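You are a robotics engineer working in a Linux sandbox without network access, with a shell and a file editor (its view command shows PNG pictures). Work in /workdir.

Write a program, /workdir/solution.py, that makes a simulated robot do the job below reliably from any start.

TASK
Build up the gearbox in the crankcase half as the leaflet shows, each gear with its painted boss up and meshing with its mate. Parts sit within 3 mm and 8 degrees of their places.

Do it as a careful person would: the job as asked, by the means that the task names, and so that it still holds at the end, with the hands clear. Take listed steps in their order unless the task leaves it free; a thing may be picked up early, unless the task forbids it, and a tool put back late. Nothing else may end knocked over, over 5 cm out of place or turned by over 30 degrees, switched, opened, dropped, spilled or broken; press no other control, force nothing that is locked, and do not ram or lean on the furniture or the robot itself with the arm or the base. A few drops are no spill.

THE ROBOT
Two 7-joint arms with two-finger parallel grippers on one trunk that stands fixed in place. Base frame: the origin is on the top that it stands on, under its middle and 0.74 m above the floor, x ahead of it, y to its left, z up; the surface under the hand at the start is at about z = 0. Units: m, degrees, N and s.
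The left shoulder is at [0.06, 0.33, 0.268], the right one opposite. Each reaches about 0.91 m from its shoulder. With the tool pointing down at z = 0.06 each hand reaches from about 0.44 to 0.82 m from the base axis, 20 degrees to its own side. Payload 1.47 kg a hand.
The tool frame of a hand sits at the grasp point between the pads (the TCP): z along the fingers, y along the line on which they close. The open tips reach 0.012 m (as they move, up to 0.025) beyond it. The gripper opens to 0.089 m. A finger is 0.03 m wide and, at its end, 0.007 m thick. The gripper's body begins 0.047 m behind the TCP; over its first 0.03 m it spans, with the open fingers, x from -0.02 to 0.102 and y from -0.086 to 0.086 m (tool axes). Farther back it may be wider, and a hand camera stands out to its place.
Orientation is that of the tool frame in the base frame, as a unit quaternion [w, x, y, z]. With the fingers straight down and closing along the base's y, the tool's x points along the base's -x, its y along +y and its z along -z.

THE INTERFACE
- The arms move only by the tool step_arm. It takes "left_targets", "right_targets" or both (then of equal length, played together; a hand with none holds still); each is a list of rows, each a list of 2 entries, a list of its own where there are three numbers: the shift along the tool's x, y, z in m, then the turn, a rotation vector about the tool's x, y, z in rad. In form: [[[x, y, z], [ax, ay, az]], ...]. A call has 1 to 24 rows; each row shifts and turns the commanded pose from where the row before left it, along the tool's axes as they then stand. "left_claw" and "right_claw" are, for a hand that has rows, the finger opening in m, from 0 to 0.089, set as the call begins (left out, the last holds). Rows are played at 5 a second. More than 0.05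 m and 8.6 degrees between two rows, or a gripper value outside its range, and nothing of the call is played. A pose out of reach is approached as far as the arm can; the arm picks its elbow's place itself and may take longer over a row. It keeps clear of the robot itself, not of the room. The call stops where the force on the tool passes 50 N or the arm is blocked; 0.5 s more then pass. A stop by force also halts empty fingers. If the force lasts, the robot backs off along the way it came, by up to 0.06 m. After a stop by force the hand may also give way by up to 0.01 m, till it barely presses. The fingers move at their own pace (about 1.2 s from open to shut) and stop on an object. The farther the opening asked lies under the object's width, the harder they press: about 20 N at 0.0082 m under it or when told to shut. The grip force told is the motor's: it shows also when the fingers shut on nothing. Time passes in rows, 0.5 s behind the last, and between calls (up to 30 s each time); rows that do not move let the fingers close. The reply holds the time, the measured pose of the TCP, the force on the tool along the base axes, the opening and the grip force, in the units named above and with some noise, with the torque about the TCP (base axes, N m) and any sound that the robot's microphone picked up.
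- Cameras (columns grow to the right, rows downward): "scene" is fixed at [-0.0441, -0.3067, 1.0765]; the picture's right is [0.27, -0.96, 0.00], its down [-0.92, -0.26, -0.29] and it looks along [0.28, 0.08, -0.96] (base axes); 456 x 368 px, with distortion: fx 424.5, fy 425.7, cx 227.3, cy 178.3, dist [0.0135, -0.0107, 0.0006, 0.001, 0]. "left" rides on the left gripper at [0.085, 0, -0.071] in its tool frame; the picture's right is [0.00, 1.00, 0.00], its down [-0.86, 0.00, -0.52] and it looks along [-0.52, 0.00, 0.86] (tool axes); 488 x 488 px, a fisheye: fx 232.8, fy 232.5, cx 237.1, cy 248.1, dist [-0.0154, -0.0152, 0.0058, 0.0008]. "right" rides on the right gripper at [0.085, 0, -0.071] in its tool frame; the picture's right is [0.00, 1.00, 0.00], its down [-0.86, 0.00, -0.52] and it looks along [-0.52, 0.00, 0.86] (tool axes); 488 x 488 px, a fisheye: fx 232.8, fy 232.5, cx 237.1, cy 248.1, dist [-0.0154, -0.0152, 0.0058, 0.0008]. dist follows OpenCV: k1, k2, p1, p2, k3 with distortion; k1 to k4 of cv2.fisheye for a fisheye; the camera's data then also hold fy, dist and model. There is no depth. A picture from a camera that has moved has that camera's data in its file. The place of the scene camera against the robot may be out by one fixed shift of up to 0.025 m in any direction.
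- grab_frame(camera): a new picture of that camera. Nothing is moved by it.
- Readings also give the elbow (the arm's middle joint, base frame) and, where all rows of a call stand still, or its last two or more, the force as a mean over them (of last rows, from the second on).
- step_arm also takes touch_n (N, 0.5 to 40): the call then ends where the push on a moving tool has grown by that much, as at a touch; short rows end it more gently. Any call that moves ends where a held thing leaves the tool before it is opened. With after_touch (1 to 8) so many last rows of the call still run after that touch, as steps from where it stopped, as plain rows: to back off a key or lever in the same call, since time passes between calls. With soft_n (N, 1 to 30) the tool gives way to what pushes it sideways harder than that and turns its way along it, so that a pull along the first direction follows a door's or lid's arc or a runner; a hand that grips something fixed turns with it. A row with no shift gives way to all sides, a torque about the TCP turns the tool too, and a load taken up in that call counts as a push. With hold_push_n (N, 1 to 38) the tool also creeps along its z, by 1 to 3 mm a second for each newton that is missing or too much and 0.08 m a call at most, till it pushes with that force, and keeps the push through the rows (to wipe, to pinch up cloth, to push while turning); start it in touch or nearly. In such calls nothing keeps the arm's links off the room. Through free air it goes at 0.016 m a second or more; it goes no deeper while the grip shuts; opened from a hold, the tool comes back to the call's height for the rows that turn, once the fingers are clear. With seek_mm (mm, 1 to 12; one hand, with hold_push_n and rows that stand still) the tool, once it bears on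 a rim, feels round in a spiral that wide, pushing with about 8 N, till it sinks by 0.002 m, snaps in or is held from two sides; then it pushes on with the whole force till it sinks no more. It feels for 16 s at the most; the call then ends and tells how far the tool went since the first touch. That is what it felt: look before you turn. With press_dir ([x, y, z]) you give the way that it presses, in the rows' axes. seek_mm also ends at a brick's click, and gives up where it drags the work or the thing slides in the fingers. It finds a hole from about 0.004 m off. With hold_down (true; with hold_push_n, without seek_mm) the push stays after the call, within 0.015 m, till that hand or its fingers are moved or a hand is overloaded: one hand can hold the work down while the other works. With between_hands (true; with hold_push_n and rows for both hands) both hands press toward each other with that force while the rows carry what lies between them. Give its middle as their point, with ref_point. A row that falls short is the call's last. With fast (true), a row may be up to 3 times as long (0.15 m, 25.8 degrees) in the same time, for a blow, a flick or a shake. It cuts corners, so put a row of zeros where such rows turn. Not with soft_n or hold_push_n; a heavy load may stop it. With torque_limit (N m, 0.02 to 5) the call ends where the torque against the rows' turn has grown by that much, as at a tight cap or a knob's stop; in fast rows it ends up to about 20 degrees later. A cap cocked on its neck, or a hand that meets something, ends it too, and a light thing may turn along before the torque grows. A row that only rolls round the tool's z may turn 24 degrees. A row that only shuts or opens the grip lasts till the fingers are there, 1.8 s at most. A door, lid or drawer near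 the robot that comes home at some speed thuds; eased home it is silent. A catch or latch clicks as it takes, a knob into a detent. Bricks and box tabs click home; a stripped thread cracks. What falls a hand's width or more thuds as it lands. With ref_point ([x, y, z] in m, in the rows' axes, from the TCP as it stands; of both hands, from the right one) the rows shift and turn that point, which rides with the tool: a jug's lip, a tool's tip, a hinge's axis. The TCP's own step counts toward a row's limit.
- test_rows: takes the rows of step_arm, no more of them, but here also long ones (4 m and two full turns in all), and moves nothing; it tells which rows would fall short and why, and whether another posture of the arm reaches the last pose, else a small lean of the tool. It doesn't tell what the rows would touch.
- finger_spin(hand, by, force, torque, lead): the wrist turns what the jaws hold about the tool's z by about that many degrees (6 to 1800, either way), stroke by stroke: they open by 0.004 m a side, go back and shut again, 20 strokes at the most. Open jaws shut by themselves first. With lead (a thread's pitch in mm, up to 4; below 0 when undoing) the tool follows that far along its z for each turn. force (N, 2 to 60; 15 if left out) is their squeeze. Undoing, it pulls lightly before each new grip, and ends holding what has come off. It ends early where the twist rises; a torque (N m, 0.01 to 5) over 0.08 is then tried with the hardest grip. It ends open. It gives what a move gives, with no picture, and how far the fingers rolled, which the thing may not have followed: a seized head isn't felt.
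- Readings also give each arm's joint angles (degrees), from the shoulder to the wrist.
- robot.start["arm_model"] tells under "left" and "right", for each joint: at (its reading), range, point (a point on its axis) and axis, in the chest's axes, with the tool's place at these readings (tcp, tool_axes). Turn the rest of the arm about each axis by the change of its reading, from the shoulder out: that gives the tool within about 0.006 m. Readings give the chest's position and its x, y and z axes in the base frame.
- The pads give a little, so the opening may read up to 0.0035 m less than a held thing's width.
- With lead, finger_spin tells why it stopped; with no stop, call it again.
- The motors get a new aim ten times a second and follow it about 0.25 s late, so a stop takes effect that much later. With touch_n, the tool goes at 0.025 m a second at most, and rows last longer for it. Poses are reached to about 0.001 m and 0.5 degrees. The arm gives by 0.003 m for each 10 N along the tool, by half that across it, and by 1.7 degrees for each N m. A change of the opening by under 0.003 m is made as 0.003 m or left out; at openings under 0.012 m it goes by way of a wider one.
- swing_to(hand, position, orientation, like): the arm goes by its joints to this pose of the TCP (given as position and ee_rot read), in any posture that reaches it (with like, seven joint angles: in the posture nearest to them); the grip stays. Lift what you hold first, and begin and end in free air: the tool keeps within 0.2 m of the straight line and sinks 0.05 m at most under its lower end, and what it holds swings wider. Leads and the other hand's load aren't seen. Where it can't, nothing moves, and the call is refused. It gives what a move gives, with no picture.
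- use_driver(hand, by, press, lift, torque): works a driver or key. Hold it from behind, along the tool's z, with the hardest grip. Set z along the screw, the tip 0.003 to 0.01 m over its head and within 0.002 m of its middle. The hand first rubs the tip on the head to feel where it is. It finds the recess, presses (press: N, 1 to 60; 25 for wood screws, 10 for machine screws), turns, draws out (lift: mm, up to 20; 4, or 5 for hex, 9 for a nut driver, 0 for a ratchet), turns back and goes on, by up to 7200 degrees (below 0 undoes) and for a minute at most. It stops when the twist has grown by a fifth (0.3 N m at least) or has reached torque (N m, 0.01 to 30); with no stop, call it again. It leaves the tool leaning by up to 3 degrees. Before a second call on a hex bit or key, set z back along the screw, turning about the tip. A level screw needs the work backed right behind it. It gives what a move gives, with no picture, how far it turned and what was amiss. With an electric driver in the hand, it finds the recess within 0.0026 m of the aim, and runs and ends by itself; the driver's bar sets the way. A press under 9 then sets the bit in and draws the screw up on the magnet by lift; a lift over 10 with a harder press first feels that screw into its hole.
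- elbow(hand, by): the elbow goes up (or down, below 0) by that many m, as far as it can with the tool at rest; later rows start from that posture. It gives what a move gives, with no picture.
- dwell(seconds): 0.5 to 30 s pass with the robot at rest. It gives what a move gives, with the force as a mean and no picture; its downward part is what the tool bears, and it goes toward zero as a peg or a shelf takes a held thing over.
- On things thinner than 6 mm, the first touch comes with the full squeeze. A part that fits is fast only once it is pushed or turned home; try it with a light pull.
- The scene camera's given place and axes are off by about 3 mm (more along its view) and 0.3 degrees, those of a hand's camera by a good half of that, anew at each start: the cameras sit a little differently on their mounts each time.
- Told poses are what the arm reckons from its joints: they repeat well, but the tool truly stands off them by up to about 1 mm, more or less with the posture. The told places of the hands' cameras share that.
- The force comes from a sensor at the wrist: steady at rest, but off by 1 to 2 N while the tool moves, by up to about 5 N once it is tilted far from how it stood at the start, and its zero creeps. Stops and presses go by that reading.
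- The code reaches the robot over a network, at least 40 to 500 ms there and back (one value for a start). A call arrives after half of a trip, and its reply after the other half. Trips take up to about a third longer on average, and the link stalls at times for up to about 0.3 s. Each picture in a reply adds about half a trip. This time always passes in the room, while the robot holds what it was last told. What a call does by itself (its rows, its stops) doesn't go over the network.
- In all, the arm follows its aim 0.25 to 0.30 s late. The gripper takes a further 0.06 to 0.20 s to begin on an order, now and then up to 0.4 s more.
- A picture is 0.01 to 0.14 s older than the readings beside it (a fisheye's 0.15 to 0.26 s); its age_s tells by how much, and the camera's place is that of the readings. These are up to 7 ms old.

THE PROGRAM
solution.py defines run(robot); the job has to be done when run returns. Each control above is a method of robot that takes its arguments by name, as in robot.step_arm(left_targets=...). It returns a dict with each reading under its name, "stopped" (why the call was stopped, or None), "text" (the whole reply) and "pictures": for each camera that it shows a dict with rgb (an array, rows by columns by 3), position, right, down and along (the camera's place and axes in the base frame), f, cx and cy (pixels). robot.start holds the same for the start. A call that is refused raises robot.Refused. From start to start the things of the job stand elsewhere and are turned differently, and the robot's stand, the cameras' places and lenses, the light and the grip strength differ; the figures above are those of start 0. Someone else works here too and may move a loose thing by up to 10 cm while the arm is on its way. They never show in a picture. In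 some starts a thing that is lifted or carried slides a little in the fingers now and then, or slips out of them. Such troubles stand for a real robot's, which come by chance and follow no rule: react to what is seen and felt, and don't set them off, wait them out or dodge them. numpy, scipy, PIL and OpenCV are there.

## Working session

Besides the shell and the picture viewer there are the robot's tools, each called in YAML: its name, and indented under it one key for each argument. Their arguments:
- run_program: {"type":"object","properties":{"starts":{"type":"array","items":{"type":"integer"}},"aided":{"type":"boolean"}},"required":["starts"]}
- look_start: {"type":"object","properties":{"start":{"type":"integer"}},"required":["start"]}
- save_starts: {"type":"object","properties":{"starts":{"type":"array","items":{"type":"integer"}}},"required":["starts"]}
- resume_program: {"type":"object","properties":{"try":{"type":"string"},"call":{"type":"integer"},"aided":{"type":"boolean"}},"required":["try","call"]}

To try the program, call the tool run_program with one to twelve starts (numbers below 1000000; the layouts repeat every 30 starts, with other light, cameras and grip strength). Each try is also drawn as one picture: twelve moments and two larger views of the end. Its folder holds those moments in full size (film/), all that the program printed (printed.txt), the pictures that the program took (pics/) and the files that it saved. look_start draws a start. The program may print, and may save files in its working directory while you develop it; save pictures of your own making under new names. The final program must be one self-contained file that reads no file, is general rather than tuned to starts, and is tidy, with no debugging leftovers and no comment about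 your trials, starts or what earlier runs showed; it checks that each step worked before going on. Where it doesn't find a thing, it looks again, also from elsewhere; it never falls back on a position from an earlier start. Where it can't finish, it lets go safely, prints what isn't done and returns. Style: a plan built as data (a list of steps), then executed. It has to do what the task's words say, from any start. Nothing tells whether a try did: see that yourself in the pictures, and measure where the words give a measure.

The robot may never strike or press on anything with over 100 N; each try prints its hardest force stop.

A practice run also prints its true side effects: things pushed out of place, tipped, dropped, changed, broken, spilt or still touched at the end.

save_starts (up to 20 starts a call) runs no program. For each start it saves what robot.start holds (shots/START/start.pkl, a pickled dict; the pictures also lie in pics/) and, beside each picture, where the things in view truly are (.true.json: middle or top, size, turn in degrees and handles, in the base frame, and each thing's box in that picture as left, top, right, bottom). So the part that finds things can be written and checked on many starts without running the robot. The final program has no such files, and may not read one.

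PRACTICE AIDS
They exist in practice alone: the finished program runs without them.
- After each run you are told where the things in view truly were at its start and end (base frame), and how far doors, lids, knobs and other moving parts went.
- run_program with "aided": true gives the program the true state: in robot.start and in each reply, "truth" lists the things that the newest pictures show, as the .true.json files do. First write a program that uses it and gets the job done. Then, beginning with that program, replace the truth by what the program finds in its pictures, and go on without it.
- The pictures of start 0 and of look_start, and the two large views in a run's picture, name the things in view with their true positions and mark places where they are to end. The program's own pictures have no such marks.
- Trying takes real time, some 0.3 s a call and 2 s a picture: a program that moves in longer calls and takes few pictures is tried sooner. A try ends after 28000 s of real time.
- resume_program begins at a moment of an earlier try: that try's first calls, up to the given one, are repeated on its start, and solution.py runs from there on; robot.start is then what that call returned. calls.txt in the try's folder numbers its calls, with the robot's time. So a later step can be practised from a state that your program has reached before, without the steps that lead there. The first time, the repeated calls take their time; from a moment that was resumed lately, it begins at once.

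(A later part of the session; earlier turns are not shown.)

```bash
cd /workdir; cat src/60_plan.py src/70_job.py
```

```text
# ---------------------------------------------------------------- the plan

@dataclass(frozen=True, eq=False)
class Step:
    """One part to fit: where its foot ends in the case's frame, and the height at which it enters its seat.

    Some parts go over a shaft. Each is pushed home with a force, in N.
    """
    page: int
    name: str
    shape: Shape
    seat: np.ndarray
    foot: float
    mouth: float
    push: float
    shaft: Shape = None

    def home(self, case):
        return case * Pose(vec(*self.seat[:2], self.foot), turn(UP, 90))


SHAFT_TOP = 141
PLAN = [
    Step(2, "main shaft's bearing", BEARING, MAIN_SEAT, 50, 56, 15),
    Step(2, "lay shaft's bearing", BEARING, LAY_SEAT, 50, 56, 15),
    Step(3, "main shaft", MAIN_SHAFT, MAIN_SEAT, 38.7, 61, 8),
    Step(3, "lay shaft", LAY_SHAFT, LAY_SEAT, 38.7, 61, 8),
    Step(4, "white lay gear", gear(34, GREY), LAY_SEAT, 63, SHAFT_TOP, 4, LAY_SHAFT),
    Step(5, "red main gear", gear(17, RED), MAIN_SEAT, 79, SHAFT_TOP, 4, MAIN_SHAFT),
    Step(5, "red lay gear", gear(31, RED), LAY_SEAT, 79, SHAFT_TOP, 4, LAY_SHAFT),
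    Step(6, "yellow main gear", gear(20, YELLOW), MAIN_SEAT, 95, SHAFT_TOP, 4, MAIN_SHAFT),
    Step(6, "yellow lay gear", gear(28, YELLOW), LAY_SEAT, 95, SHAFT_TOP, 4, LAY_SHAFT),
    Step(7, "blue main gear", gear(26, BLUE), MAIN_SEAT, 111, SHAFT_TOP, 4, MAIN_SHAFT),
    Step(7, "blue lay gear", gear(22, BLUE), LAY_SEAT, 111, SHAFT_TOP, 4, LAY_SHAFT),
    Step(8, "main shaft's thrust washer", WASHER, MAIN_SEAT, 127, SHAFT_TOP, 2, MAIN_SHAFT),
    Step(8, "lay shaft's thrust washer", WASHER, LAY_SEAT, 127, SHAFT_TOP, 2, LAY_SHAFT),
    Step(9, "shift drum", DRUM, DRUM_BOSS, 38, 56, 8),
    Step(9, "kick start spindle", SPINDLE, KICK_BOSS, 38, 56, 8),
    Step(10, "far dowel", DOWEL, FAR_LUG, 50, 58, 7),
    Step(10, "near dowel", DOWEL, NEAR_LUG, 50, 58, 7),
    Step(10, "oil strainer", STRAINER, SLOT, 30, 50, 7),
]

# Where each hand looks from, in the case's frame: the TCP and its camera's side. The first three show the case.
SURVEY = {"left": [(-20, -10, 190, -100), (-20, -10, 150, -10), (-20, -10, 190, 70), (-140, 130, 220, 20),
                   (-60, 300, 220, -100), (60, 200, 220, -90), (75, 300, 220, 0), (20, 320, 220, 90)],
          "right": [(-20, -30, 190, 100), (-20, -30, 150, 10), (-20, -30, 190, -70), (-140, -150, 220, 0),
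                    (-50, -280, 220, 100), (60, -290, 220, 0), (0, -310, 220, -90)]}
WORK_AREA = vec(-330, -480, 0), vec(290, 480, 124)


# ---------------------------------------------------------------- the bench: what is known of it, and moving over it

TALLEST_LOOSE = 120
LOOK_HEIGHT = 215


class Bench:
    """The room and the parts as far as they are known, and the arms that move among them."""

    def __init__(self, robot):
        self.robot = robot
        self.arms = [Arm(robot, side) for side in ("left", "right")]
        self.parts = [Part(step.shape) for step in PLAN]
        self.case = None
        self.room = []

    def solids(self, *but):
        return self.room + [part.solid for part in self.parts if part.pose and part not in but]

    def loose(self, shape=None):
        return [part for part in self.parts if not part.seated and shape in (None, part.shape)]

    def route(self, arm, goal, load=None):
        """Poses that lead up, across as low as is safe, and down to a goal. A load is a part and its pose in the hand."""
        start, points = arm.tool, hand_points(round(arm.gap + PLAY))
        if load:
            points = np.concatenate([points, load[1](load[0].shape.halo)])
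        solids = [solid for solid in self.solids(load and load[0]) if solid.high[2] < 300]
        floor = TALLEST_LOOSE + 12 if norm((goal.at - start.at)[:2]) > 45 else 0
        for top in max(start.at[2], goal.at[2]) + np.arange(0, 300, 15):
            ends = at_height(start, top), at_height(goal, top)
            across = [ends[0]] + arm.sweep_on(*ends)
            passed = [pose for a, b in zip(across, across[1:]) for pose in straight(a, b, 20)]
            if (min(pose(points)[:, 2].min() for pose in passed) > floor
                    and gaps_along(solids, points, passed, 14).min() >= 14):
                break
        return straight(start, ends[0]) + across[1:] + straight(ends[1], goal)

    def make_way(self, arm):
        for other in self.arms:
            if other is not arm and norm(other.tool.at - other.rest.at) > 30:
                other.play(other.rows(self.route(other, other.rest)))

    def can_reach(self, carry):
        self.make_way(carry.arm)
        return carry.in_reach()

    def travel(self, arm, goal, load=None, opening=None):
        """Brings a hand to a pose in free air, with the other one out of the way."""
        self.make_way(arm)
        for _ in range(2):
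            stopped = arm.play(arm.rows(self.route(arm, goal, load)) + [STILL], opening)
            if stopped:
                raise Setback(f"the {arm.side} arm was stopped: {stopped}")
            if norm(arm.tool.at - goal.at) < 6 and norm(turn_of(arm.tool.axes.T @ goal.axes)) < 4:
                return
        raise Setback(f"the {arm.side} arm fell short")

    def view_from(self, arm, at, side):
        """A view from the pose nearest to the given one that the arm takes with ease."""
        out = (at - arm.shoulder) * (1, 1, 0)
        at = at + unit(out) * (np.clip(norm(out), 215, 660) - norm(out))
        side = azimuth(out) + np.clip(wrap(side - azimuth(out)), -150, 150)
        tool = upright_tool(at, side)
        while gaps_along(self.room, hand_points(WIDE_OPEN), [tool], 25).min() < 25:
            tool = tool.shifted(10 * unit(self.case.at - tool.at * (1, 1, 0)) + 5 * UP)
        self.travel(arm, tool)
        return arm.look()

    def survey(self):
        """Finds the case, calibrates the hands' cameras on it, and finds the parts."""
        start = self.robot.start["pictures"]
        self.case, _ = spot_case([View(start[arm.side], arm.tool, arm.gap) for arm in self.arms])
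        self.room = fixed_solids(self.case) + robot_solids([arm.shoulder for arm in self.arms])
        views = []
        for arm in self.arms:
            taken = [self.survey_view(arm, *stand) for stand in SURVEY[arm.side][:3]]
            arm.mount[6:8] = np.mean([view.tool(CAMERA_IN_TOOL) - view.told.at for view in taken], 0)[:2]
            self.case, arm.mount, agreement = fit_case(self.case, taken, arm.mount, (2, 0.25), (8, 6, 5, 3, 2, 1.5, 1.5))
            if agreement < 0.5:
                raise Setback("the crankcase is not where it was first seen")
            arm.white = white_of(self.case, [view.mounted(arm.mount) for view in taken])
            views += [view.mounted(arm.mount, arm.white) for view in taken]
            views += [self.survey_view(arm, *stand) for stand in SURVEY[arm.side][3:]]
        hull = self.hull(views)
        self.room = fixed_solids(self.case) + robot_solids([arm.shoulder for arm in self.arms])
        built = [solid for solid in self.room if not solid.plain]
        self.room += [large_thing(self.case, footprint) for footprint in hull.footprints()
                      if gaps_to(built, footprint.mean(0)[None, None] + 5 * UP).min() > 5]
        self.locate(hull, views)

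    def survey_view(self, arm, x, y, z, side):
        return self.view_from(arm, self.case(vec(x, y, z)), side + azimuth(self.case.axes[:, 0]))

    def hull(self, views, around=None):
        corners = self.case(corners_of(*WORK_AREA))
        low, high = corners.min(0), corners.max(0)
        if around is not None:
            low[:2], high[:2] = around[:2] - 200, around[:2] + 200
        return Hull(views, low, high)

    def locate(self, hull, views):
        over_case = Solid(self.case, vec(-90, -140, 0), vec(105, 135, 200), lambda points: outline_distance(points, RIM))
        hull.leave_out([solid for solid in self.room if not solid.plain] + [over_case], 3)
        locate(self.parts, hull, views, self.room)

    def views_round(self, spot, turned=0):
        """Views of a spot from all round."""
        arm = min(self.arms, key=lambda arm: abs(norm((spot - arm.shoulder)[:2]) - 400))
        sides = azimuth(spot - arm.shoulder) + turned + vec(-130, -45, 45, 130)
        return [self.view_from(arm, vec(*spot[:2], LOOK_HEIGHT) + 20 * heading(side), side) for side in sides]

    def search(self):
        """Looks for the parts that are missing: round where each was last, then all over the bench."""
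        for part in self.parts:
            if not part.pose and part.last is not None:
                views = self.views_round(part.last)
                self.locate(self.hull(views, part.last), views)
        if not all(part.pose for part in self.parts):
            views = [self.survey_view(arm, *(stand + CHANCE.uniform(-1, 1, 4) * (30, 30, 0, 40) + (0, 0, 30, 0)))
                     for arm in self.arms for stand in SURVEY[arm.side][2:]]
            self.locate(self.hull(views), views)

    def review(self, view, spot):
        """Checks in a view that the loose parts near a spot are where they were."""
        gone = []
        for part in self.loose():
            if part.pose and norm((part.middle - spot)[:2]) < 160:
                sights = sights_of(part.shape, part.pose, [view], self.solids(part))
                if sights and sights[0].share > 0.6:
                    _, score = jostle(sights, part.pose, (1.5, 1.5, 1, 1, 1, 1), 3)
                    TRACE("review", part, score)
                    if score < min(0.5, part.score - 0.15):
                        gone.append(part)
        for part in gone:
            part.lose(part.middle)
        if gone:
            raise Setback("something has been moved")


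# ---------------------------------------------------------------- fitting the parts

ATTEMPTS = 7
AWKWARD, TOO_AWKWARD = 12, 30


def moved_with(tool, before, after, whole=False):
    """The tool's pose when a part goes from one pose to another; a round part's spin does not count."""
    rotation = after.axes @ before.axes.T if whole else swing(before.axis, after.axis)
    return tool.turned(rotation, before.at).shifted(after.at - before.at)


class Fitter:
    """Carries out the plan's steps."""

    def __init__(self, bench):
        self.bench = bench
        self.carry = None
        self.held = None

    def fit(self, step):
        """Fits one part, with fresh attempts after setbacks. Tells whether it sits."""
        for _ in range(ATTEMPTS):
            try:
                self.let_go()
                if not all(part.pose for part in self.bench.parts):
                    self.bench.search()
                carry, to_seat = self.choose(step)
                TRACE("carry", carry, to_seat)
                self.pick(carry)
                if to_seat:
                    self.insert(step)
                    self.confirm(step, carry)
                    return True
                self.set_down(carry.target, carry.place)
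            except Setback as setback:
                print(f"{step.name}: {setback}")
        return False

    def choose(self, step):
        """The next carry: the part to its seat if that can be done; else aside for a better grip, or what is in its way."""
        bench, home = self.bench, step.home(self.bench.case)
        parts = [part for part in bench.loose(step.shape) if part.pose]
        if not parts:
            raise Setback("it is nowhere to be seen")

        def options(part, targets, bound, *but):
            if pinned(part, [other for other in bench.loose() if other.pose and other not in (part, *but)]):
                return []
            return carries(part, targets, bench.arms, bench.solids(part, *but), bound)

        def first_in_reach(found):
            return next(filter(bench.can_reach, sorted(found, key=lambda carry: carry.cost)[:12]), None)

        for bound in AWKWARD, TOO_AWKWARD:
            if carry := first_in_reach([carry for part in parts for carry in options(part, [home], bound)]):
                return carry, True
            for part in parts:
                neighbours = [other for other in bench.loose() if other.pose and other is not part
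                              and norm(other.middle - part.middle) < 130]
                for other in sorted(neighbours, key=lambda other: norm(other.middle - part.middle)):
                    if options(part, [home], bound, other) and (
                            carry := first_in_reach(options(other, self.free_places(other), bound))):
                        return carry, False
                if carry := first_in_reach(options(part, self.free_places(part, upright=True), bound)):
                    return carry, False
        raise Setback("no grip on it is in reach")

    def free_places(self, part, upright=False):
        """A few poses on the board, far from all else, in which a part can be put aside."""
        bench, shape = self.bench, part.shape
        x0, x1, y0, y1, top = WOODEN_BLOCKS[0]
        spots = bench.case(np.stack(np.meshgrid(np.arange(x0 + 50, x1 - 49, 15), np.arange(y0 + 50, y1 - 49, 15),
                                                [top + 4.0]), -1).reshape(-1, 3))
        room = gaps_to([solid for solid in bench.solids() if solid.high[2] > top + 1], spots[:, None], 70).min(1)
        merit = room - 0.1 * norm(spots - bench.case.at) - 0.05 * norm(spots - part.middle)
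        places = []
        for _ in range(3):
            spot = spots[merit.argmax()]
            merit[norm(spots - spot) < 120] = -np.inf
            axes = np.eye(3) if upright else part.pose.axes
            places.append(rested(shape, Pose(spot - axes[:, 2] * (1, 1, 0) * shape.height / 2, axes), bench.room, top))
        return places

    def pick(self, carry):
        """Looks at the part from two sides, grips it and lifts it."""
        bench, part, arm, shape = self.bench, carry.part, carry.arm, carry.part.shape
        side = lean_and_side(carry.pick.axes)[1] - 80 * np.sign(arm.twist(carry.pick))
        height = max(LOOK_HEIGHT - 40, part.solid.high[2] + 110)
        overview = bench.view_from(arm, vec(*part.middle[:2], height), side)
        bench.review(overview, part.middle)
        stand_off = 22 + tip_reach(carry.grip.width) - carry.pick.local(carry.source(shape.skin))[:, 2].min()
        bench.travel(arm, carry.pick.shifted(-stand_off * carry.pick.axis), opening=carry.grip.width + PLAY)
        pose, score = either_way(shape, carry.source, [overview, arm.look()], bench.solids(part))
        TRACE("inspect", part, pose, score)
        if score < min(0.5, part.score - 0.15):
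            part.lose(part.middle)
            raise Setback("it is not where it was")
        part.pose, part.score = pose, score
        pick = moved_with(carry.pick, carry.source, pose, not shape.round)
        if norm(pose.at - carry.source.at) > 6 or between(pick.axis, carry.pick.axis) > 7:
            raise Setback("it lies otherwise than it seemed")
        part.mishaps[arm, carry.grip] += 1
        above = pick.shifted(-stand_off * pick.axis)
        arm.settle(pick.shifted((15 - stand_off) * pick.axis))
        arm.settle(pick, touch_n=5)
        if norm(arm.tool.at - pick.at) > 2.5:
            arm.move(above, 10)
            raise Setback("the fingers met something")
        self.held = arm.tool.inverse() * pose
        arm.play([STILL] * 3, carry.grip.width - PLAY)
        TRACE("closed", arm)
        if abs(arm.gap - carry.grip.width + 0.5) > 2.5:
            arm.play([STILL] * 3, max(arm.gap, carry.grip.width) + PLAY)
            arm.move(above, 10)
            part.lose(part.middle)
            raise Setback("the fingers did not close on it")
        self.carry = carry
        self.held = centred(shape, self.held, carry.grip)
        stopped = arm.move(arm.tool.shifted(25 * UP), 5, touch_n=10)
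        self.check_grip()
        if stopped:
            raise Setback("it is caught on something")

    def check_grip(self):
        carry = self.carry
        if carry.arm.gap < carry.grip.width - 4.5:
            self.carry = None
            carry.part.lose(carry.arm.tool.at)
            raise Setback("it slipped out of the fingers")

    def bring(self, goal):
        try:
            self.bench.travel(self.carry.arm, goal, (self.carry.part, self.held))
        finally:
            self.check_grip()

    def placing(self, target, place):
        """The tool's pose, near a planned one, that brings the part as it lies in the fingers to a target."""
        return moved_with(place, place * self.held, target)

    def see_held(self, view):
        """Measures how the part lies in the fingers, as it may have slid."""
        shape, tool = self.carry.part.shape, view.tool
        pose = tool * self.held
        sights = [Sight(shape, pose, view, [])]
        pose, agreement = fit_pose(sights, pose, (1, 0.3, 1.5, 0.5, 2, 0.1), axes=tool.axes)
        TRACE("held", view, self.held, tool.inverse() * pose, agreement, rate(sights, [pose])[0])
        self.held = tool.inverse() * pose

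    def see_mouth(self, step, view):
        """The part's pose at home and where it enters its seat, as a view from close by shows them."""
        bench, arm = self.bench, self.carry.arm
        case, _, agreement = fit_case(bench.case, [view], arm.mount, (0.01, 0.001), (2, 1.5, 1.5))
        home = step.home(case if agreement > 0.1 and norm(case.at - bench.case.at) < 3 else bench.case)
        mouth = at_height(home, step.mouth)
        for shaft in bench.parts:
            if shaft.shape is step.shaft:
                sights = [Sight(shaft.shape, shaft.pose, view, bench.solids(shaft, self.carry.part) + [self.load()])]
                pose, fits = fit_pose(sights, shaft.pose, (1, 1, 0.01, 1, 1, 0.01))
                TRACE("tip", pose.along(shaft.shape.height) - mouth.at, fits)
                mouth = Pose(vec(*pose.along(shaft.shape.height)[:2], step.mouth), home.axes)
        TRACE("case", case.at - bench.case.at, agreement)
        return home, mouth

    def load(self):
        return Part(self.carry.part.shape, self.carry.arm.tool * self.held).solid

    def insert(self, step):
        """Brings the part over its seat, aims by sight, and lowers it by feel."""
        carry, arm = self.carry, self.carry.arm
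        for _ in range(3):
            over = self.placing(at_height(carry.target, step.mouth + 20), carry.place)
            self.bring(over.shifted(-30 * unit(over.axes[:, 0] * (1, 1, 0))))
            view = arm.look()
            self.see_held(view)
            home, mouth = self.see_mouth(step, view)
            arm.move(self.placing(mouth.shifted(20 * UP), carry.place))
            arm.settle(self.placing(mouth.shifted(4 * UP), carry.place))
            self.check_grip()
            if self.lower(step, mouth, home):
                carry.part.pose = home
                return self.release()
            self.check_grip()
            arm.move(at_height(arm.tool, over.at[2]), 5, touch_n=15)
        raise Setback("it does not go in")

    def lower(self, step, mouth, home):
        """Lowers the part till it bears; feels for the hole on a rim, and turns a gear till its teeth mesh."""
        arm, place = self.carry.arm, self.carry.place

        def left():
            self.check_grip()
            return (arm.tool * self.held).at[2] - step.foot

        depth = step.mouth - step.foot
        way = straight(arm.tool, self.placing(mouth.shifted(-min(6, depth) * UP), place), 4)
        way += straight(way[-1], self.placing(home.shifted(-2 * UP), place), 5)
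        arm.play(arm.rows(way), touch_n=3)
        TRACE("down", arm, left())
        if left() > depth - 3:
            arm.press(5, seek_mm=3)
            TRACE("seek", arm, left())
            if left() > depth - 2:
                return False
        if left() > 10:
            arm.move(arm.tool.shifted(-(left() + 2) * UP), 5, touch_n=6)
            TRACE("on", arm, left())
        for sense in (1, -1, -1, 1) if step.shaft and step.shape.teeth else ():
            if left() > 3:
                arm.press(3, [[[0, 0, 0], [0, 0, np.radians(2 * sense)]]] * 12)
                TRACE("twist", arm, left())
        arm.press(step.push)
        TRACE("push", arm, left())
        return left() < min(4, depth / 2)

    def release(self):
        """Opens the fingers and draws them off the part."""
        arm, part, tool = self.carry.arm, self.carry.part, self.carry.arm.tool
        arm.play([STILL] * 3, self.carry.grip.width + PLAY)
        self.carry = None
        away = 15 + tip_reach(arm.gap) - tool.local(part.pose(part.shape.skin))[:, 2].min()
        arm.move(arm.tool.shifted(-away * tool.axis), 10)

    def confirm(self, step, carry):
        """Checks by sight that the part sits at home."""
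        bench, part, arm = self.bench, carry.part, carry.arm
        home = part.pose
        arm.move(arm.tool.shifted(max(25, step.mouth + 50 - arm.tool.at[2]) * UP))
        view = arm.look()
        pose, score = polished(part.shape, home, [view], bench.solids(part), vec(0.3, 0.3, 2.5, 1, 1, 0.3))
        TRACE("confirm", view, part, pose.at - home.at, between(pose.axis, UP), score)
        part.seated = True

    def set_down(self, target, place):
        """Puts the part down on the board."""
        carry, arm = self.carry, self.carry.arm
        self.bring(self.placing(target.shifted(20 * UP), place))
        self.see_held(arm.look())
        arm.settle(self.placing(target.shifted(5 * UP), place))
        arm.move(self.placing(target.shifted(-4 * UP), place), 1.5, touch_n=2)
        self.check_grip()
        carry.part.pose = target
        carry.part.mishaps.clear()
        self.release()

    def let_go(self):
        """Puts aside what a hand still holds after a setback."""
        if carry := self.carry:
            self.check_grip()
            part, solids = carry.part, self.bench.solids(carry.part)
            places = [(*best_tool(carry.arm, part.shape, carry.grip, target, solids, TOO_AWKWARD), target)
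                      for target in self.free_places(part, upright=True)]
            place, cost, target = min(places, key=lambda choice: choice[1])
            self.set_down(*((target, place) if cost < TOO_AWKWARD else (carry.source, carry.pick)))


def centred(shape, held, grip):
    """A part's pose in the tool's frame once the closing fingers have squared it up between them."""
    pinch = held.along(np.clip(grip.height, 0, shape.height))
    held = held.turned(swing(held.axis, unit(held.axis * (1, 0, 1))), pinch)
    return held.shifted(-pinch[1] * NORTH)


def run(robot):
    bench = Bench(robot)
    fitter, undone = Fitter(bench), list(PLAN)
    try:
        bench.survey()
        while undone and fitter.fit(undone[0]):
            undone.pop(0)
        fitter.let_go()
        for arm in bench.arms:
            bench.travel(arm, arm.rest)
    except Setback as setback:
        print(setback)
    print("Not done: " + ", ".join(step.name for step in undone) if undone else "The gearbox is built up.")


def TRACE(*args):
    pass
```

```bash
cd /workdir; cat x_trace.py rp.py dv.py t_plan.py t_loc.py
```

```text
# ======== dev tracing
import pickle as _pk, time as _tm, sys as _sys
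np.set_printoptions(precision=2,suppress=True,linewidth=200)
_NAMES={s.shape:s.name.split("'s ")[-1].replace('far ','').replace('near ','') for s in PLAN}
class _Rec:
    def __init__(s,r):s.r=r;s.start=r.start;s.Refused=r.Refused;s.log=[];s.t=0;s.truth=None
    def __getattr__(s,n):
        f=getattr(s.r,n)
        def g(**k):
            r=f(**k);s.t=r.get('time_s',s.t)
            if n=='grab_frame':s.truth=r.get('truth')
            s.log.append((n,k,{a:b for a,b in r.items() if a!='truth' or n=='grab_frame'}))
            if r.get('stopped') and 'as much as was asked' not in r['stopped']:print('    !',len(s.log),r['stopped'][:150])
            if n=='test_rows' and 'short' in r['text']:print('    test:',r['text'][:230])
            snd=[l for l in r.get('text','').split('\n') if 'sound' in l or 'heard' in l or 'microphone' in l]
            if snd:print('    snd',len(s.log),snd[0][:100])
            return r
        return g
def _true(shape,near):
    key=_NAMES[shape].split();c=[t for t in (_R.truth or []) if all(k in t['name'] for k in key)]
    if not c:return ''
    t=min(c,key=lambda t:norm(1000*vec(*t['centre'])-near));return f"true d{near-1000*vec(*t['centre'])} tilt {t['tilt']} foot {1000*t['foot_top_z'][0]:.0f}"
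def TRACE(tag,*a):
    h=f'  [{len(_R.log)} t{_R.t:.0f}] {tag}'
    if tag=='carry':
        c=a[0];print(f"== {h} {_NAMES[c.part.shape]} {'seat' if a[1] else 'ASIDE '+str(c.target.at)} {c.arm.side} cost {c.cost:.1f} grip {c.grip.height},{c.grip.tilt},{c.grip.camera_up} at {c.part.middle.round()} tilt {between(c.source.axis,UP):.0f} twist {c.arm.twist(c.pick):.0f}>{c.arm.twist(c.place):.0f}")
    elif tag=='review':
        if a[1]<.55:print(h,_NAMES[a[0].shape],f'{a[1]:.2f}/{a[0].score:.2f}')
    elif tag=='inspect':p,q,sc=a;m=q.along(p.shape.height/2);print(h,m-p.middle,f'tilt {between(q.axis,UP):.1f} score {sc:.2f}',_true(p.shape,m))
    elif tag=='closed':print(h,f"gap {a[0].gap:.1f} force {a[0].read('finger_force')}")
    elif tag=='held':v,a0,a1,ag,sc=a[:5];sh=_F.carry.part.shape;print(h,a0.along(sh.height/2),'>',a1.along(sh.height/2)-a0.along(sh.height/2),f'tilt {between(a0.axis,a1.axis):.1f} agr {ag:.2f} sc {sc:.2f}',_true(sh,(v.tool*a1).along(sh.height/2)),*a[5:])
    elif tag in('down','seek','on','twist','push'):print(h,f'left {a[1]:.1f}',a[0].read('contact_force'),(a[0].tool*_F.held).at[:2]-_F.carry.target.at[:2])
    elif tag=='confirm':v,p,d,t,sc=a;print(h,d,f'tilt {t:.1f} sc {sc:.2f}',_true(p.shape,p.middle))
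    else:print(h,*[np.round(x,2) if isinstance(x,(float,np.ndarray)) else x for x in a])
_run=run;_Fi=Fitter.__init__
def _init(s,b):
    global _F;_F=s;_Fi(s,b)
Fitter.__init__=_init
_loc=Bench.locate
def _locate(s,h,v):
    was=[p for p in s.parts if not p.pose];_loc(s,h,v)
    print(f'  [{len(_R.log)}] locate','; '.join(f"{_NAMES[p.shape]} {p.score:.2f}"+(f" {p.middle.round()} t{between(p.pose.axis,UP):.0f}" if len(was)<5 else '') if p.pose else 'MISSING '+_NAMES[p.shape] for p in was))
Bench.locate=_locate
def run(robot):
    global _R;_R=_Rec(robot);t=_tm.process_time()
    try:_run(_R)
    finally:
        print('calls',len(_R.log),'sim',_R.t,'cpu',round(_tm.process_time()-t))
        if type(robot).__name__!='Replay':_pk.dump((robot.start,_R.log),open('log.pkl','wb'))
"replay a run's own solution.py on its log; collect plain records of TRACE events -> runs/X/events.pkl"
import sys,pickle,numpy as np,io,contextlib,os,types
class Stop(Exception):pass
class Replay:
    class Refused(Exception):pass
    def __init__(s,run,upto=None):s.start,s.log=pickle.load(open(f'/workdir/runs/{run}/log.pkl','rb'))[:2];s.k=0;s.upto=upto or len(s.log)
    def __getattr__(s,n):
        def g(**k):
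            if s.k>=s.upto:raise Stop
            m,kk,r=s.log[s.k];s.k+=1
            if m!=n:print('MISMATCH',s.k,m,n,file=sys.stderr);raise Stop
            if isinstance(r,str):raise s.Refused(r)
            return r
        return g
def load(run):
    m=types.ModuleType('sol');sys.modules['sol']=m
    exec(compile(open(f'/workdir/runs/{run}/solution.py').read(),f'/workdir/runs/{run}/solution.py','exec'),m.__dict__);return m
def replay(run,upto=None,hook=None,quiet=True):
    m=load(run);R=Replay(run,upto);old=m.TRACE
    def T(tag,*a):
        old(tag,*a)
        if hook:hook(m,R,tag,*a)
    m.TRACE=T
    with contextlib.redirect_stdout(io.StringIO() if quiet else sys.stdout):
        try:m.run(R)
        except Stop:pass
    return m
P=lambda p:None if p is None else (p.at.copy(),p.axes.copy())
def events(run):
    f=f'/workdir/runs/{run}/events.pkl'
    if os.path.exists(f):return pickle.load(open(f,'rb'))
    out=[]
    def hook(m,R,tag,*a):
        F=m._F;b=F.bench
        if tag=='carry':hook.c=a[0]
        if tag not in('held','confirm','inspect'):return
        c=hook.c;ks=[k for k in range(R.k) if R.log[k][0]=='grab_frame'][-2:];V=[]
        for k in ks:
            side=R.log[k][1]['camera'];st=next(R.log[j][2] for j in range(k,-1,-1) if side+'_ee_rot' in R.log[j][2]);arm=[x for x in b.arms if x.side==side][0]
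            V.append(dict(pic=R.log[k][2]['pictures'][side],truth=R.log[k][2].get('truth'),pos=st[side+'_position'],rot=st[side+'_ee_rot'],gap=st[side+'_finger_gap'],mount=arm.mount.copy(),white=arm.white.copy(),side=side))
        out.append(dict(run=run,k=R.k,tag=tag,views=V,i=b.parts.index(c.part),name=m._NAMES[c.part.shape],grip=(c.grip.width,c.grip.height,c.grip.tilt,c.grip.past,c.grip.cost,c.grip.camera_up),held=P(F.held),case=P(b.case),target=P(c.target),parts=[(P(p.pose),p.seated) for p in b.parts]))
    replay(run,hook=hook);pickle.dump(out,open(f,'wb'));return out
if __name__=='__main__':
    from multiprocessing import Pool
    for r,e in zip(sys.argv[1:],Pool(2).map(events,sys.argv[1:],1)):print(r,len(e))
"dev helpers on top of the production sources"
import glob,pickle,sys,json,time
import numpy as np
np.set_printoptions(precision=2,suppress=True,linewidth=200)
_src=''.join(open(f).read()+'\n' for f in sorted(glob.glob('/workdir/src/*.py')))
open('/tmp/_all.py','w').write(_src)
exec(compile(_src,'/tmp/_all.py','exec'))
from cam import sheet
import truth as _t
def survey_data(s):
    f=sorted(glob.glob(f'/workdir/runs/01[0-3]_start{s}/survey.pkl'))[-1]
    d=pickle.load(open(f,'rb'));V=[]
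    for e in d['log']:
        v=View(e['pic'],Pose(*e['tool']),e['gap']);v.rgb=np.float32(e['pic']['rgb']);v.side=e['side'];v.tag=e['tag'];v.truth=e['truth'];V.append(v)
    return V,d['case']
def topview(v,x0,x1,y0,y1,z,px):
    X,Y=np.meshgrid(np.arange(x1,x0,-px),np.arange(y1,y0,-px),indexing='ij')
    uv=v.project(np.stack([X,Y,0*X+z],-1)).astype(np.float32)
    return np.clip(cv2.remap(getattr(v,'rgb',v.smooth),uv[...,0],uv[...,1],cv2.INTER_CUBIC),0,255).astype(np.uint8)
_cal=pickle.load(open('/workdir/cal.pkl','rb'))
def survey(s):
    V,c=survey_data(s);out=[v.mounted(_cal[s][v.side][2]) for v in V]
    wb={side:white_of(Pose(c.astype(float)),[v for v in out if v.side==side and v.tag<3]) for side in('left','right')}
    for v in out:v.rgb=v.rgb/np.float32(wb[v.side]);v.smooth=v.smooth/np.float32(wb[v.side])
    return out,Pose(c.astype(float))
def truths(V):
    T={}
    for v in V:
        tt=v.truth['things'] if isinstance(v.truth,dict) else v.truth
        for t in tt: T[t['name'],tuple(t['centre'])]=t
    return list(T.values())
def crop(v,at,half,size=240,up=None):
    "virtual pinhole view toward a point"
    d=unit(at-v.pose.at);r=unit(np.cross(d,UP if up is None else up));dn=np.cross(d,r)
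    a=np.linspace(-half,half,size);P=at+a[None,:,None]*r+a[:,None,None]*dn
    uv=v.project(P).astype(np.float32)
    im=np.clip(cv2.remap(getattr(v,'rgb',v.smooth),uv[...,0],uv[...,1],cv2.INTER_CUBIC),0,255).astype(np.uint8)
    def to(Q):
        q=Q-v.pose.at;q=v.pose.at+q*(norm(at-v.pose.at)/(q@d))[:,None]-at
        return np.stack([q@r,q@dn],1)/half*(size-1)/2+(size-1)/2
    return im,to
def dots(im,uv,col=(255,0,0)):
    for p in uv:
        if abs(p).max()<5000: cv2.circle(im,(int(p[0]*16),int(p[1]*16)),10,col,-1,cv2.LINE_AA,4)
    return im
def runsnaps(run):
    out=[]
    for f in sorted(glob.glob(f'/workdir/runs/{run}/snap*.pkl')):
        d=pickle.load(open(f,'rb'));out.append((f.split('/')[-1],d))
    return out
def old_views(run,mounts={'left':[2.01,-.21,.08,.251,-.041,-.156],'right':[-1.54,-.06,-.26,-.013,.203,-.066]}):
    out=[]
    for n,d in runsnaps(run):
        side=n.split('_')[2];st=d['state'];w,x,y,z=st[side+'_ee_rot']
        v=View(d['pic'],Pose(1000*np.array(st[side+'_position']),Rotation.from_quat([x,y,z,w]).as_matrix()),1000*st[side+'_finger_gap'])
        v=v.mounted(np.concatenate([mounts[side],(v.tool(CAMERA_IN_TOOL)-v.told.at)*[1,1,0]]));v.truth=d['truth'];v.side=side;out.append(v)
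    return out
SH={'shaft bearing':BEARING,'main shaft':MAIN_SHAFT,'lay shaft':LAY_SHAFT,'thrust washer':WASHER,'shift drum':DRUM,'kick start spindle':SPINDLE,'oil strainer':STRAINER}
SH.update({s.name.replace(' ',' marked ',1):s.shape for s in PLAN if 'gear' in s.name})
def runlog(run):
    out=[]
    for e in pickle.load(open(f'/workdir/runs/{run}/log.pkl','rb')):
        v=View(e['pic'],Pose(*e['tool']),e['gap']).mounted(e['mount']);v.tag=e['tag'];v.side=e['side'];v.truth=e.get('truth');out.append(v)
    return out
def true_pose(t):
    c=1000*np.array(t['centre'])
    return Pose(vec(c[0],c[1],1000*t['foot_top_z'][0]),turn(UP,t['yaw']))
def sideview(v,pose,h,half=20,px=.25):
    a=pose.axis;s=unit(np.cross(a,v.pose.at-pose.along(h/2)))
    Z,S=np.meshgrid(np.arange(-8,h+8,px),np.arange(-half,half,px));P=pose.at+Z[...,None]*a+S[...,None]*s
    uv=v.project(P).astype(np.float32);im=np.clip(cv2.remap(getattr(v,'rgb',v.smooth),uv[...,0],uv[...,1],cv2.INTER_CUBIC)*1.4,0,255).astype(np.uint8)
    for z in range(0,int(h)+6,5):
        c=int((z+8)/px);cv2.line(im,(c,0),(c,6),(0,255,0))
        if z%10==0:cv2.putText(im,str(z),(c-6,18),0,.35,(0,255,0))
    for r in range(-15,16,5):cv2.line(im,(0,int((r+half)/px)),(6,int((r+half)/px)),(0,255,0))
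    return im
def overlay(s,p,half,size=370,gain=1.4):
    im,to=crop(s.view,p.along(s.shape.height/2),half,size);im=np.clip(im*gain,0,255).astype(np.uint8);f=s.facing(p)
    dots(im,to(f(s.edges.points)),(0,255,0))
    mk=(s.view.tints[s.view.cells(s.view.project(f(s.spots)))]*TINT_SUPPORT[s.tints]).sum(-1)
    for q,m,t,w in zip(to(f(s.spots)),mk,s.tints,s.shares):
        if m<.5 and w:cv2.circle(im,tuple(q.astype(int).tolist()),3,(255,0,255) if t==5 else (255,0,0) if t==0 else (255,255,0),1)
    cv2.putText(im,'%.2f %.2f'%(s.rate(p.at[None],p.axes[None])[0],s.share),(5,size-8),0,.6,(255,255,255));return im
NM={}
for _s in PLAN:NM[_s.shape]=_s.name.split("'s ")[-1].replace('far ','').replace('near ','')
BYNAME={n:s for s,n in NM.items()}
def ev_view(d):
    w,x,y,z=d['rot'];v=View(d['pic'],Pose(1000*np.array(d['pos']),Rotation.from_quat([x,y,z,w]).as_matrix()),1000*d['gap']).mounted(d['mount'],d['white'])
    v.rgb=np.float32(d['pic']['rgb'])[...,:3]/np.float32(d['white']);v.truth=d['truth'];v.side=d['side'];return v
def evs(*runs):return [e for r in runs for e in pickle.load(open(f'/workdir/runs/{r}/events.pkl','rb'))]
def ev_true(e,near):
    key=e['name'].split();c=[t for t in (e['views'][-1]['truth'] or []) if all(k in t['name'] for k in key)]
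    return min(c,key=lambda t:norm(1000*vec(*t['centre'])-near)) if c else None
def run_views(run,upto=10**9):
    "all the views of a run, with the final mounts"
    start,log=pickle.load(open(f'/workdir/runs/{run}/log.pkl','rb'))[:2];E=evs(run);M={d['side']:d for e in E for d in e['views']};out=[];st=start
    for k,(n,kw,r) in enumerate(log[:upto]):
        if n=='grab_frame':
            s=kw['camera'];m=M.get(s,dict(mount=np.zeros(9),white=np.ones(3)))
            v=ev_view(dict(pic=r['pictures'][s],truth=r.get('truth'),pos=st[s+'_position'],rot=st[s+'_ee_rot'],gap=st[s+'_finger_gap'],mount=m['mount'],white=m['white'],side=s));v.k=k+1;out.append(v)
        elif 'left_position' in r:st=r
    return out
def calls(run,a,b):
    start,log=pickle.load(open(f'/workdir/runs/{run}/log.pkl','rb'))[:2]
    for k in range(a,b+1):
        n,kw,r=log[k-1];s=next((x for x in('left','right') if x+'_targets' in kw),None)
        if isinstance(r,str):print(k,n,'REFUSED',r[:200])
        elif n!='step_arm':print(k,n,r.get('text','')[:260] if n=='test_rows' else '')
        else:
            rows=np.array(kw[s+'_targets']);w,x,y,z=r[s+'_ee_rot'];ax=Rotation.from_quat([x,y,z,w]).as_matrix();l,sd=lean_and_side(ax)
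            print(k,s[0],len(rows),f"t{r['time_s']:.0f}",(1000*vec(*r[s+'_position'])).round(1),f'lean {norm(l):.0f} side {sd:.0f}','F',vec(*r[s+'_contact_force']),'M',vec(*r[s+'_moment']),f"gap {1000*r[s+'_finger_gap']:.1f}",'J',vec(*r[s+'_joint angles']).round().astype(int),{a:b for a,b in kw.items() if 'targets' not in a and 'dir' not in a} or '',(r['stopped'] or '')[:60],*[l[:200] for l in r["text"].split("\n") if "joints allow" not in l and not l.startswith(("left_","right_","time_s","chest","stopped"))])
from dv import *
SH['dowel']=DOWEL
LOC=pickle.load(open('loc.pkl','rb'))
class Fake:
    def __init__(s,k):s.start=pickle.load(open(f'shots/{k}/start.pkl','rb'))
    def test_rows(s,**k):assert len(list(k.values())[0])<=24;return {}
NM={sh:n for n,sh in SH.items()}
def work(s):
    t0=time.time();b=Bench(Fake(s));V,c=survey(s);b.case=c;H=b.hull(V);b.room=fixed_solids(c)+robot_solids([a.shoulder for a in b.arms]);built=[x for x in b.room if not x.plain]
    b.room+=[large_thing(c,f) for f in H.footprints() if gaps_to(built,f.mean(0)[None,None]+5*UP).min()>5]
    b.parts=[Part(SH[n],Pose(*p) if p else Pose(c.at+[122.05,174.36,18.18],swing(UP,unit(vec(.75,.04,.65))))) for n,p in LOC[s]]
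    F=Fitter(b);o=[];arms=''
    for st in PLAN:
        for k in range(4):
            try:cy,seat=F.choose(st)
            except Setback as e:o.append(f'FAIL {st.name}');p=b.loose(st.shape)[0];p.pose=st.home(c);p.seated=True;break
            arms+=cy.arm.side[0]
            if not seat or cy.cost>6 or cy.grip.tilt:o.append(f"{st.name}{'' if seat else ' ASIDE '+NM[cy.part.shape]+str((cy.target.at-c.at).round()[:2])} {cy.arm.side[0]} {cy.cost:.1f} t{cy.grip.tilt}{'u'*cy.grip.camera_up}")
            cy.part.pose=cy.target;cy.part.seated=seat
            if seat:break
    return f'{s} {time.time()-t0:.0f}s {arms} '+'; '.join(o)
if __name__=='__main__':
    from multiprocessing import Pool
    for r in Pool(2).map(work,list(map(int,sys.argv[1:])) or range(30),1):print(r)
import dv
from t_find import *
NAME={sh:n for n,sh in SH.items()}
def allparts():return [Part(sh) for n,sh in SH.items() for _ in range(2 if n in('dowel','shaft bearing','thrust washer') else 1)]
def work(s):
    t0=time.time();V,c=survey(s);T=truths(V);H,sol,big=room(V,c);P=allparts();dv.DEBUG=[]
    locate(P,H,V,sol);o=[];sc={}
    for p in P:
        n=NAME[p.shape]
        if not p.pose:o.append(f'MISSING {n} '+str([round(float(x),2) for w,x,sh,_ in dv.DEBUG if sh is p.shape]));continue
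        sc.setdefault(n,[]).append(p.score)
        tt=[t for t in T if t['name']==n];tilt=between(p.pose.axis,UP)
        if not tt:
            if 10<tilt<170 or min(abs(p.middle[2]-z) for z in(10,22))>2.5:o.append(f'{n} {(p.middle-c.at).round()} t{tilt:.0f} {p.score:.2f}')
            continue
        t=min(tt,key=lambda t:norm(1000*vec(*t['centre'])-p.middle));d=p.middle-1000*vec(*t['centre'])
        if p.shape.reversible:tilt=min(tilt,180-tilt)
        if norm(d)>2.5 or abs(tilt-t['tilt'])>7 or p.score<.58:o.append(f"{n} d{d.round(1)} t{tilt:.0f}/{t['tilt']} {p.score:.2f}")
    false=[(round(float(x),2),NAME[sh],w) for w,x,sh,q in dv.DEBUG if not any(p.pose and overlap(sh,q,p) for p in P)]
    return f'{s} {time.time()-t0:.0f}s '+'; '.join(o),sc,sorted(false)[::-1][:1],[(NAME[p.shape],p.pose and (p.pose.at,p.pose.axes)) for p in P]
if __name__=='__main__':
    from multiprocessing import Pool
    L=list(map(int,sys.argv[1:])) or range(30)
    R=Pool(2).map(work,L,1)
    for r in R:print(r[0],'| false',r[2])
    print({n:np.percentile(sum((r[1].get(n,[]) for r in R),[]),[0,50]).round(2).tolist() for n in SH})
    if len(L)==30:pickle.dump([r[3] for r in R],open('loc.pkl','wb'))
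```

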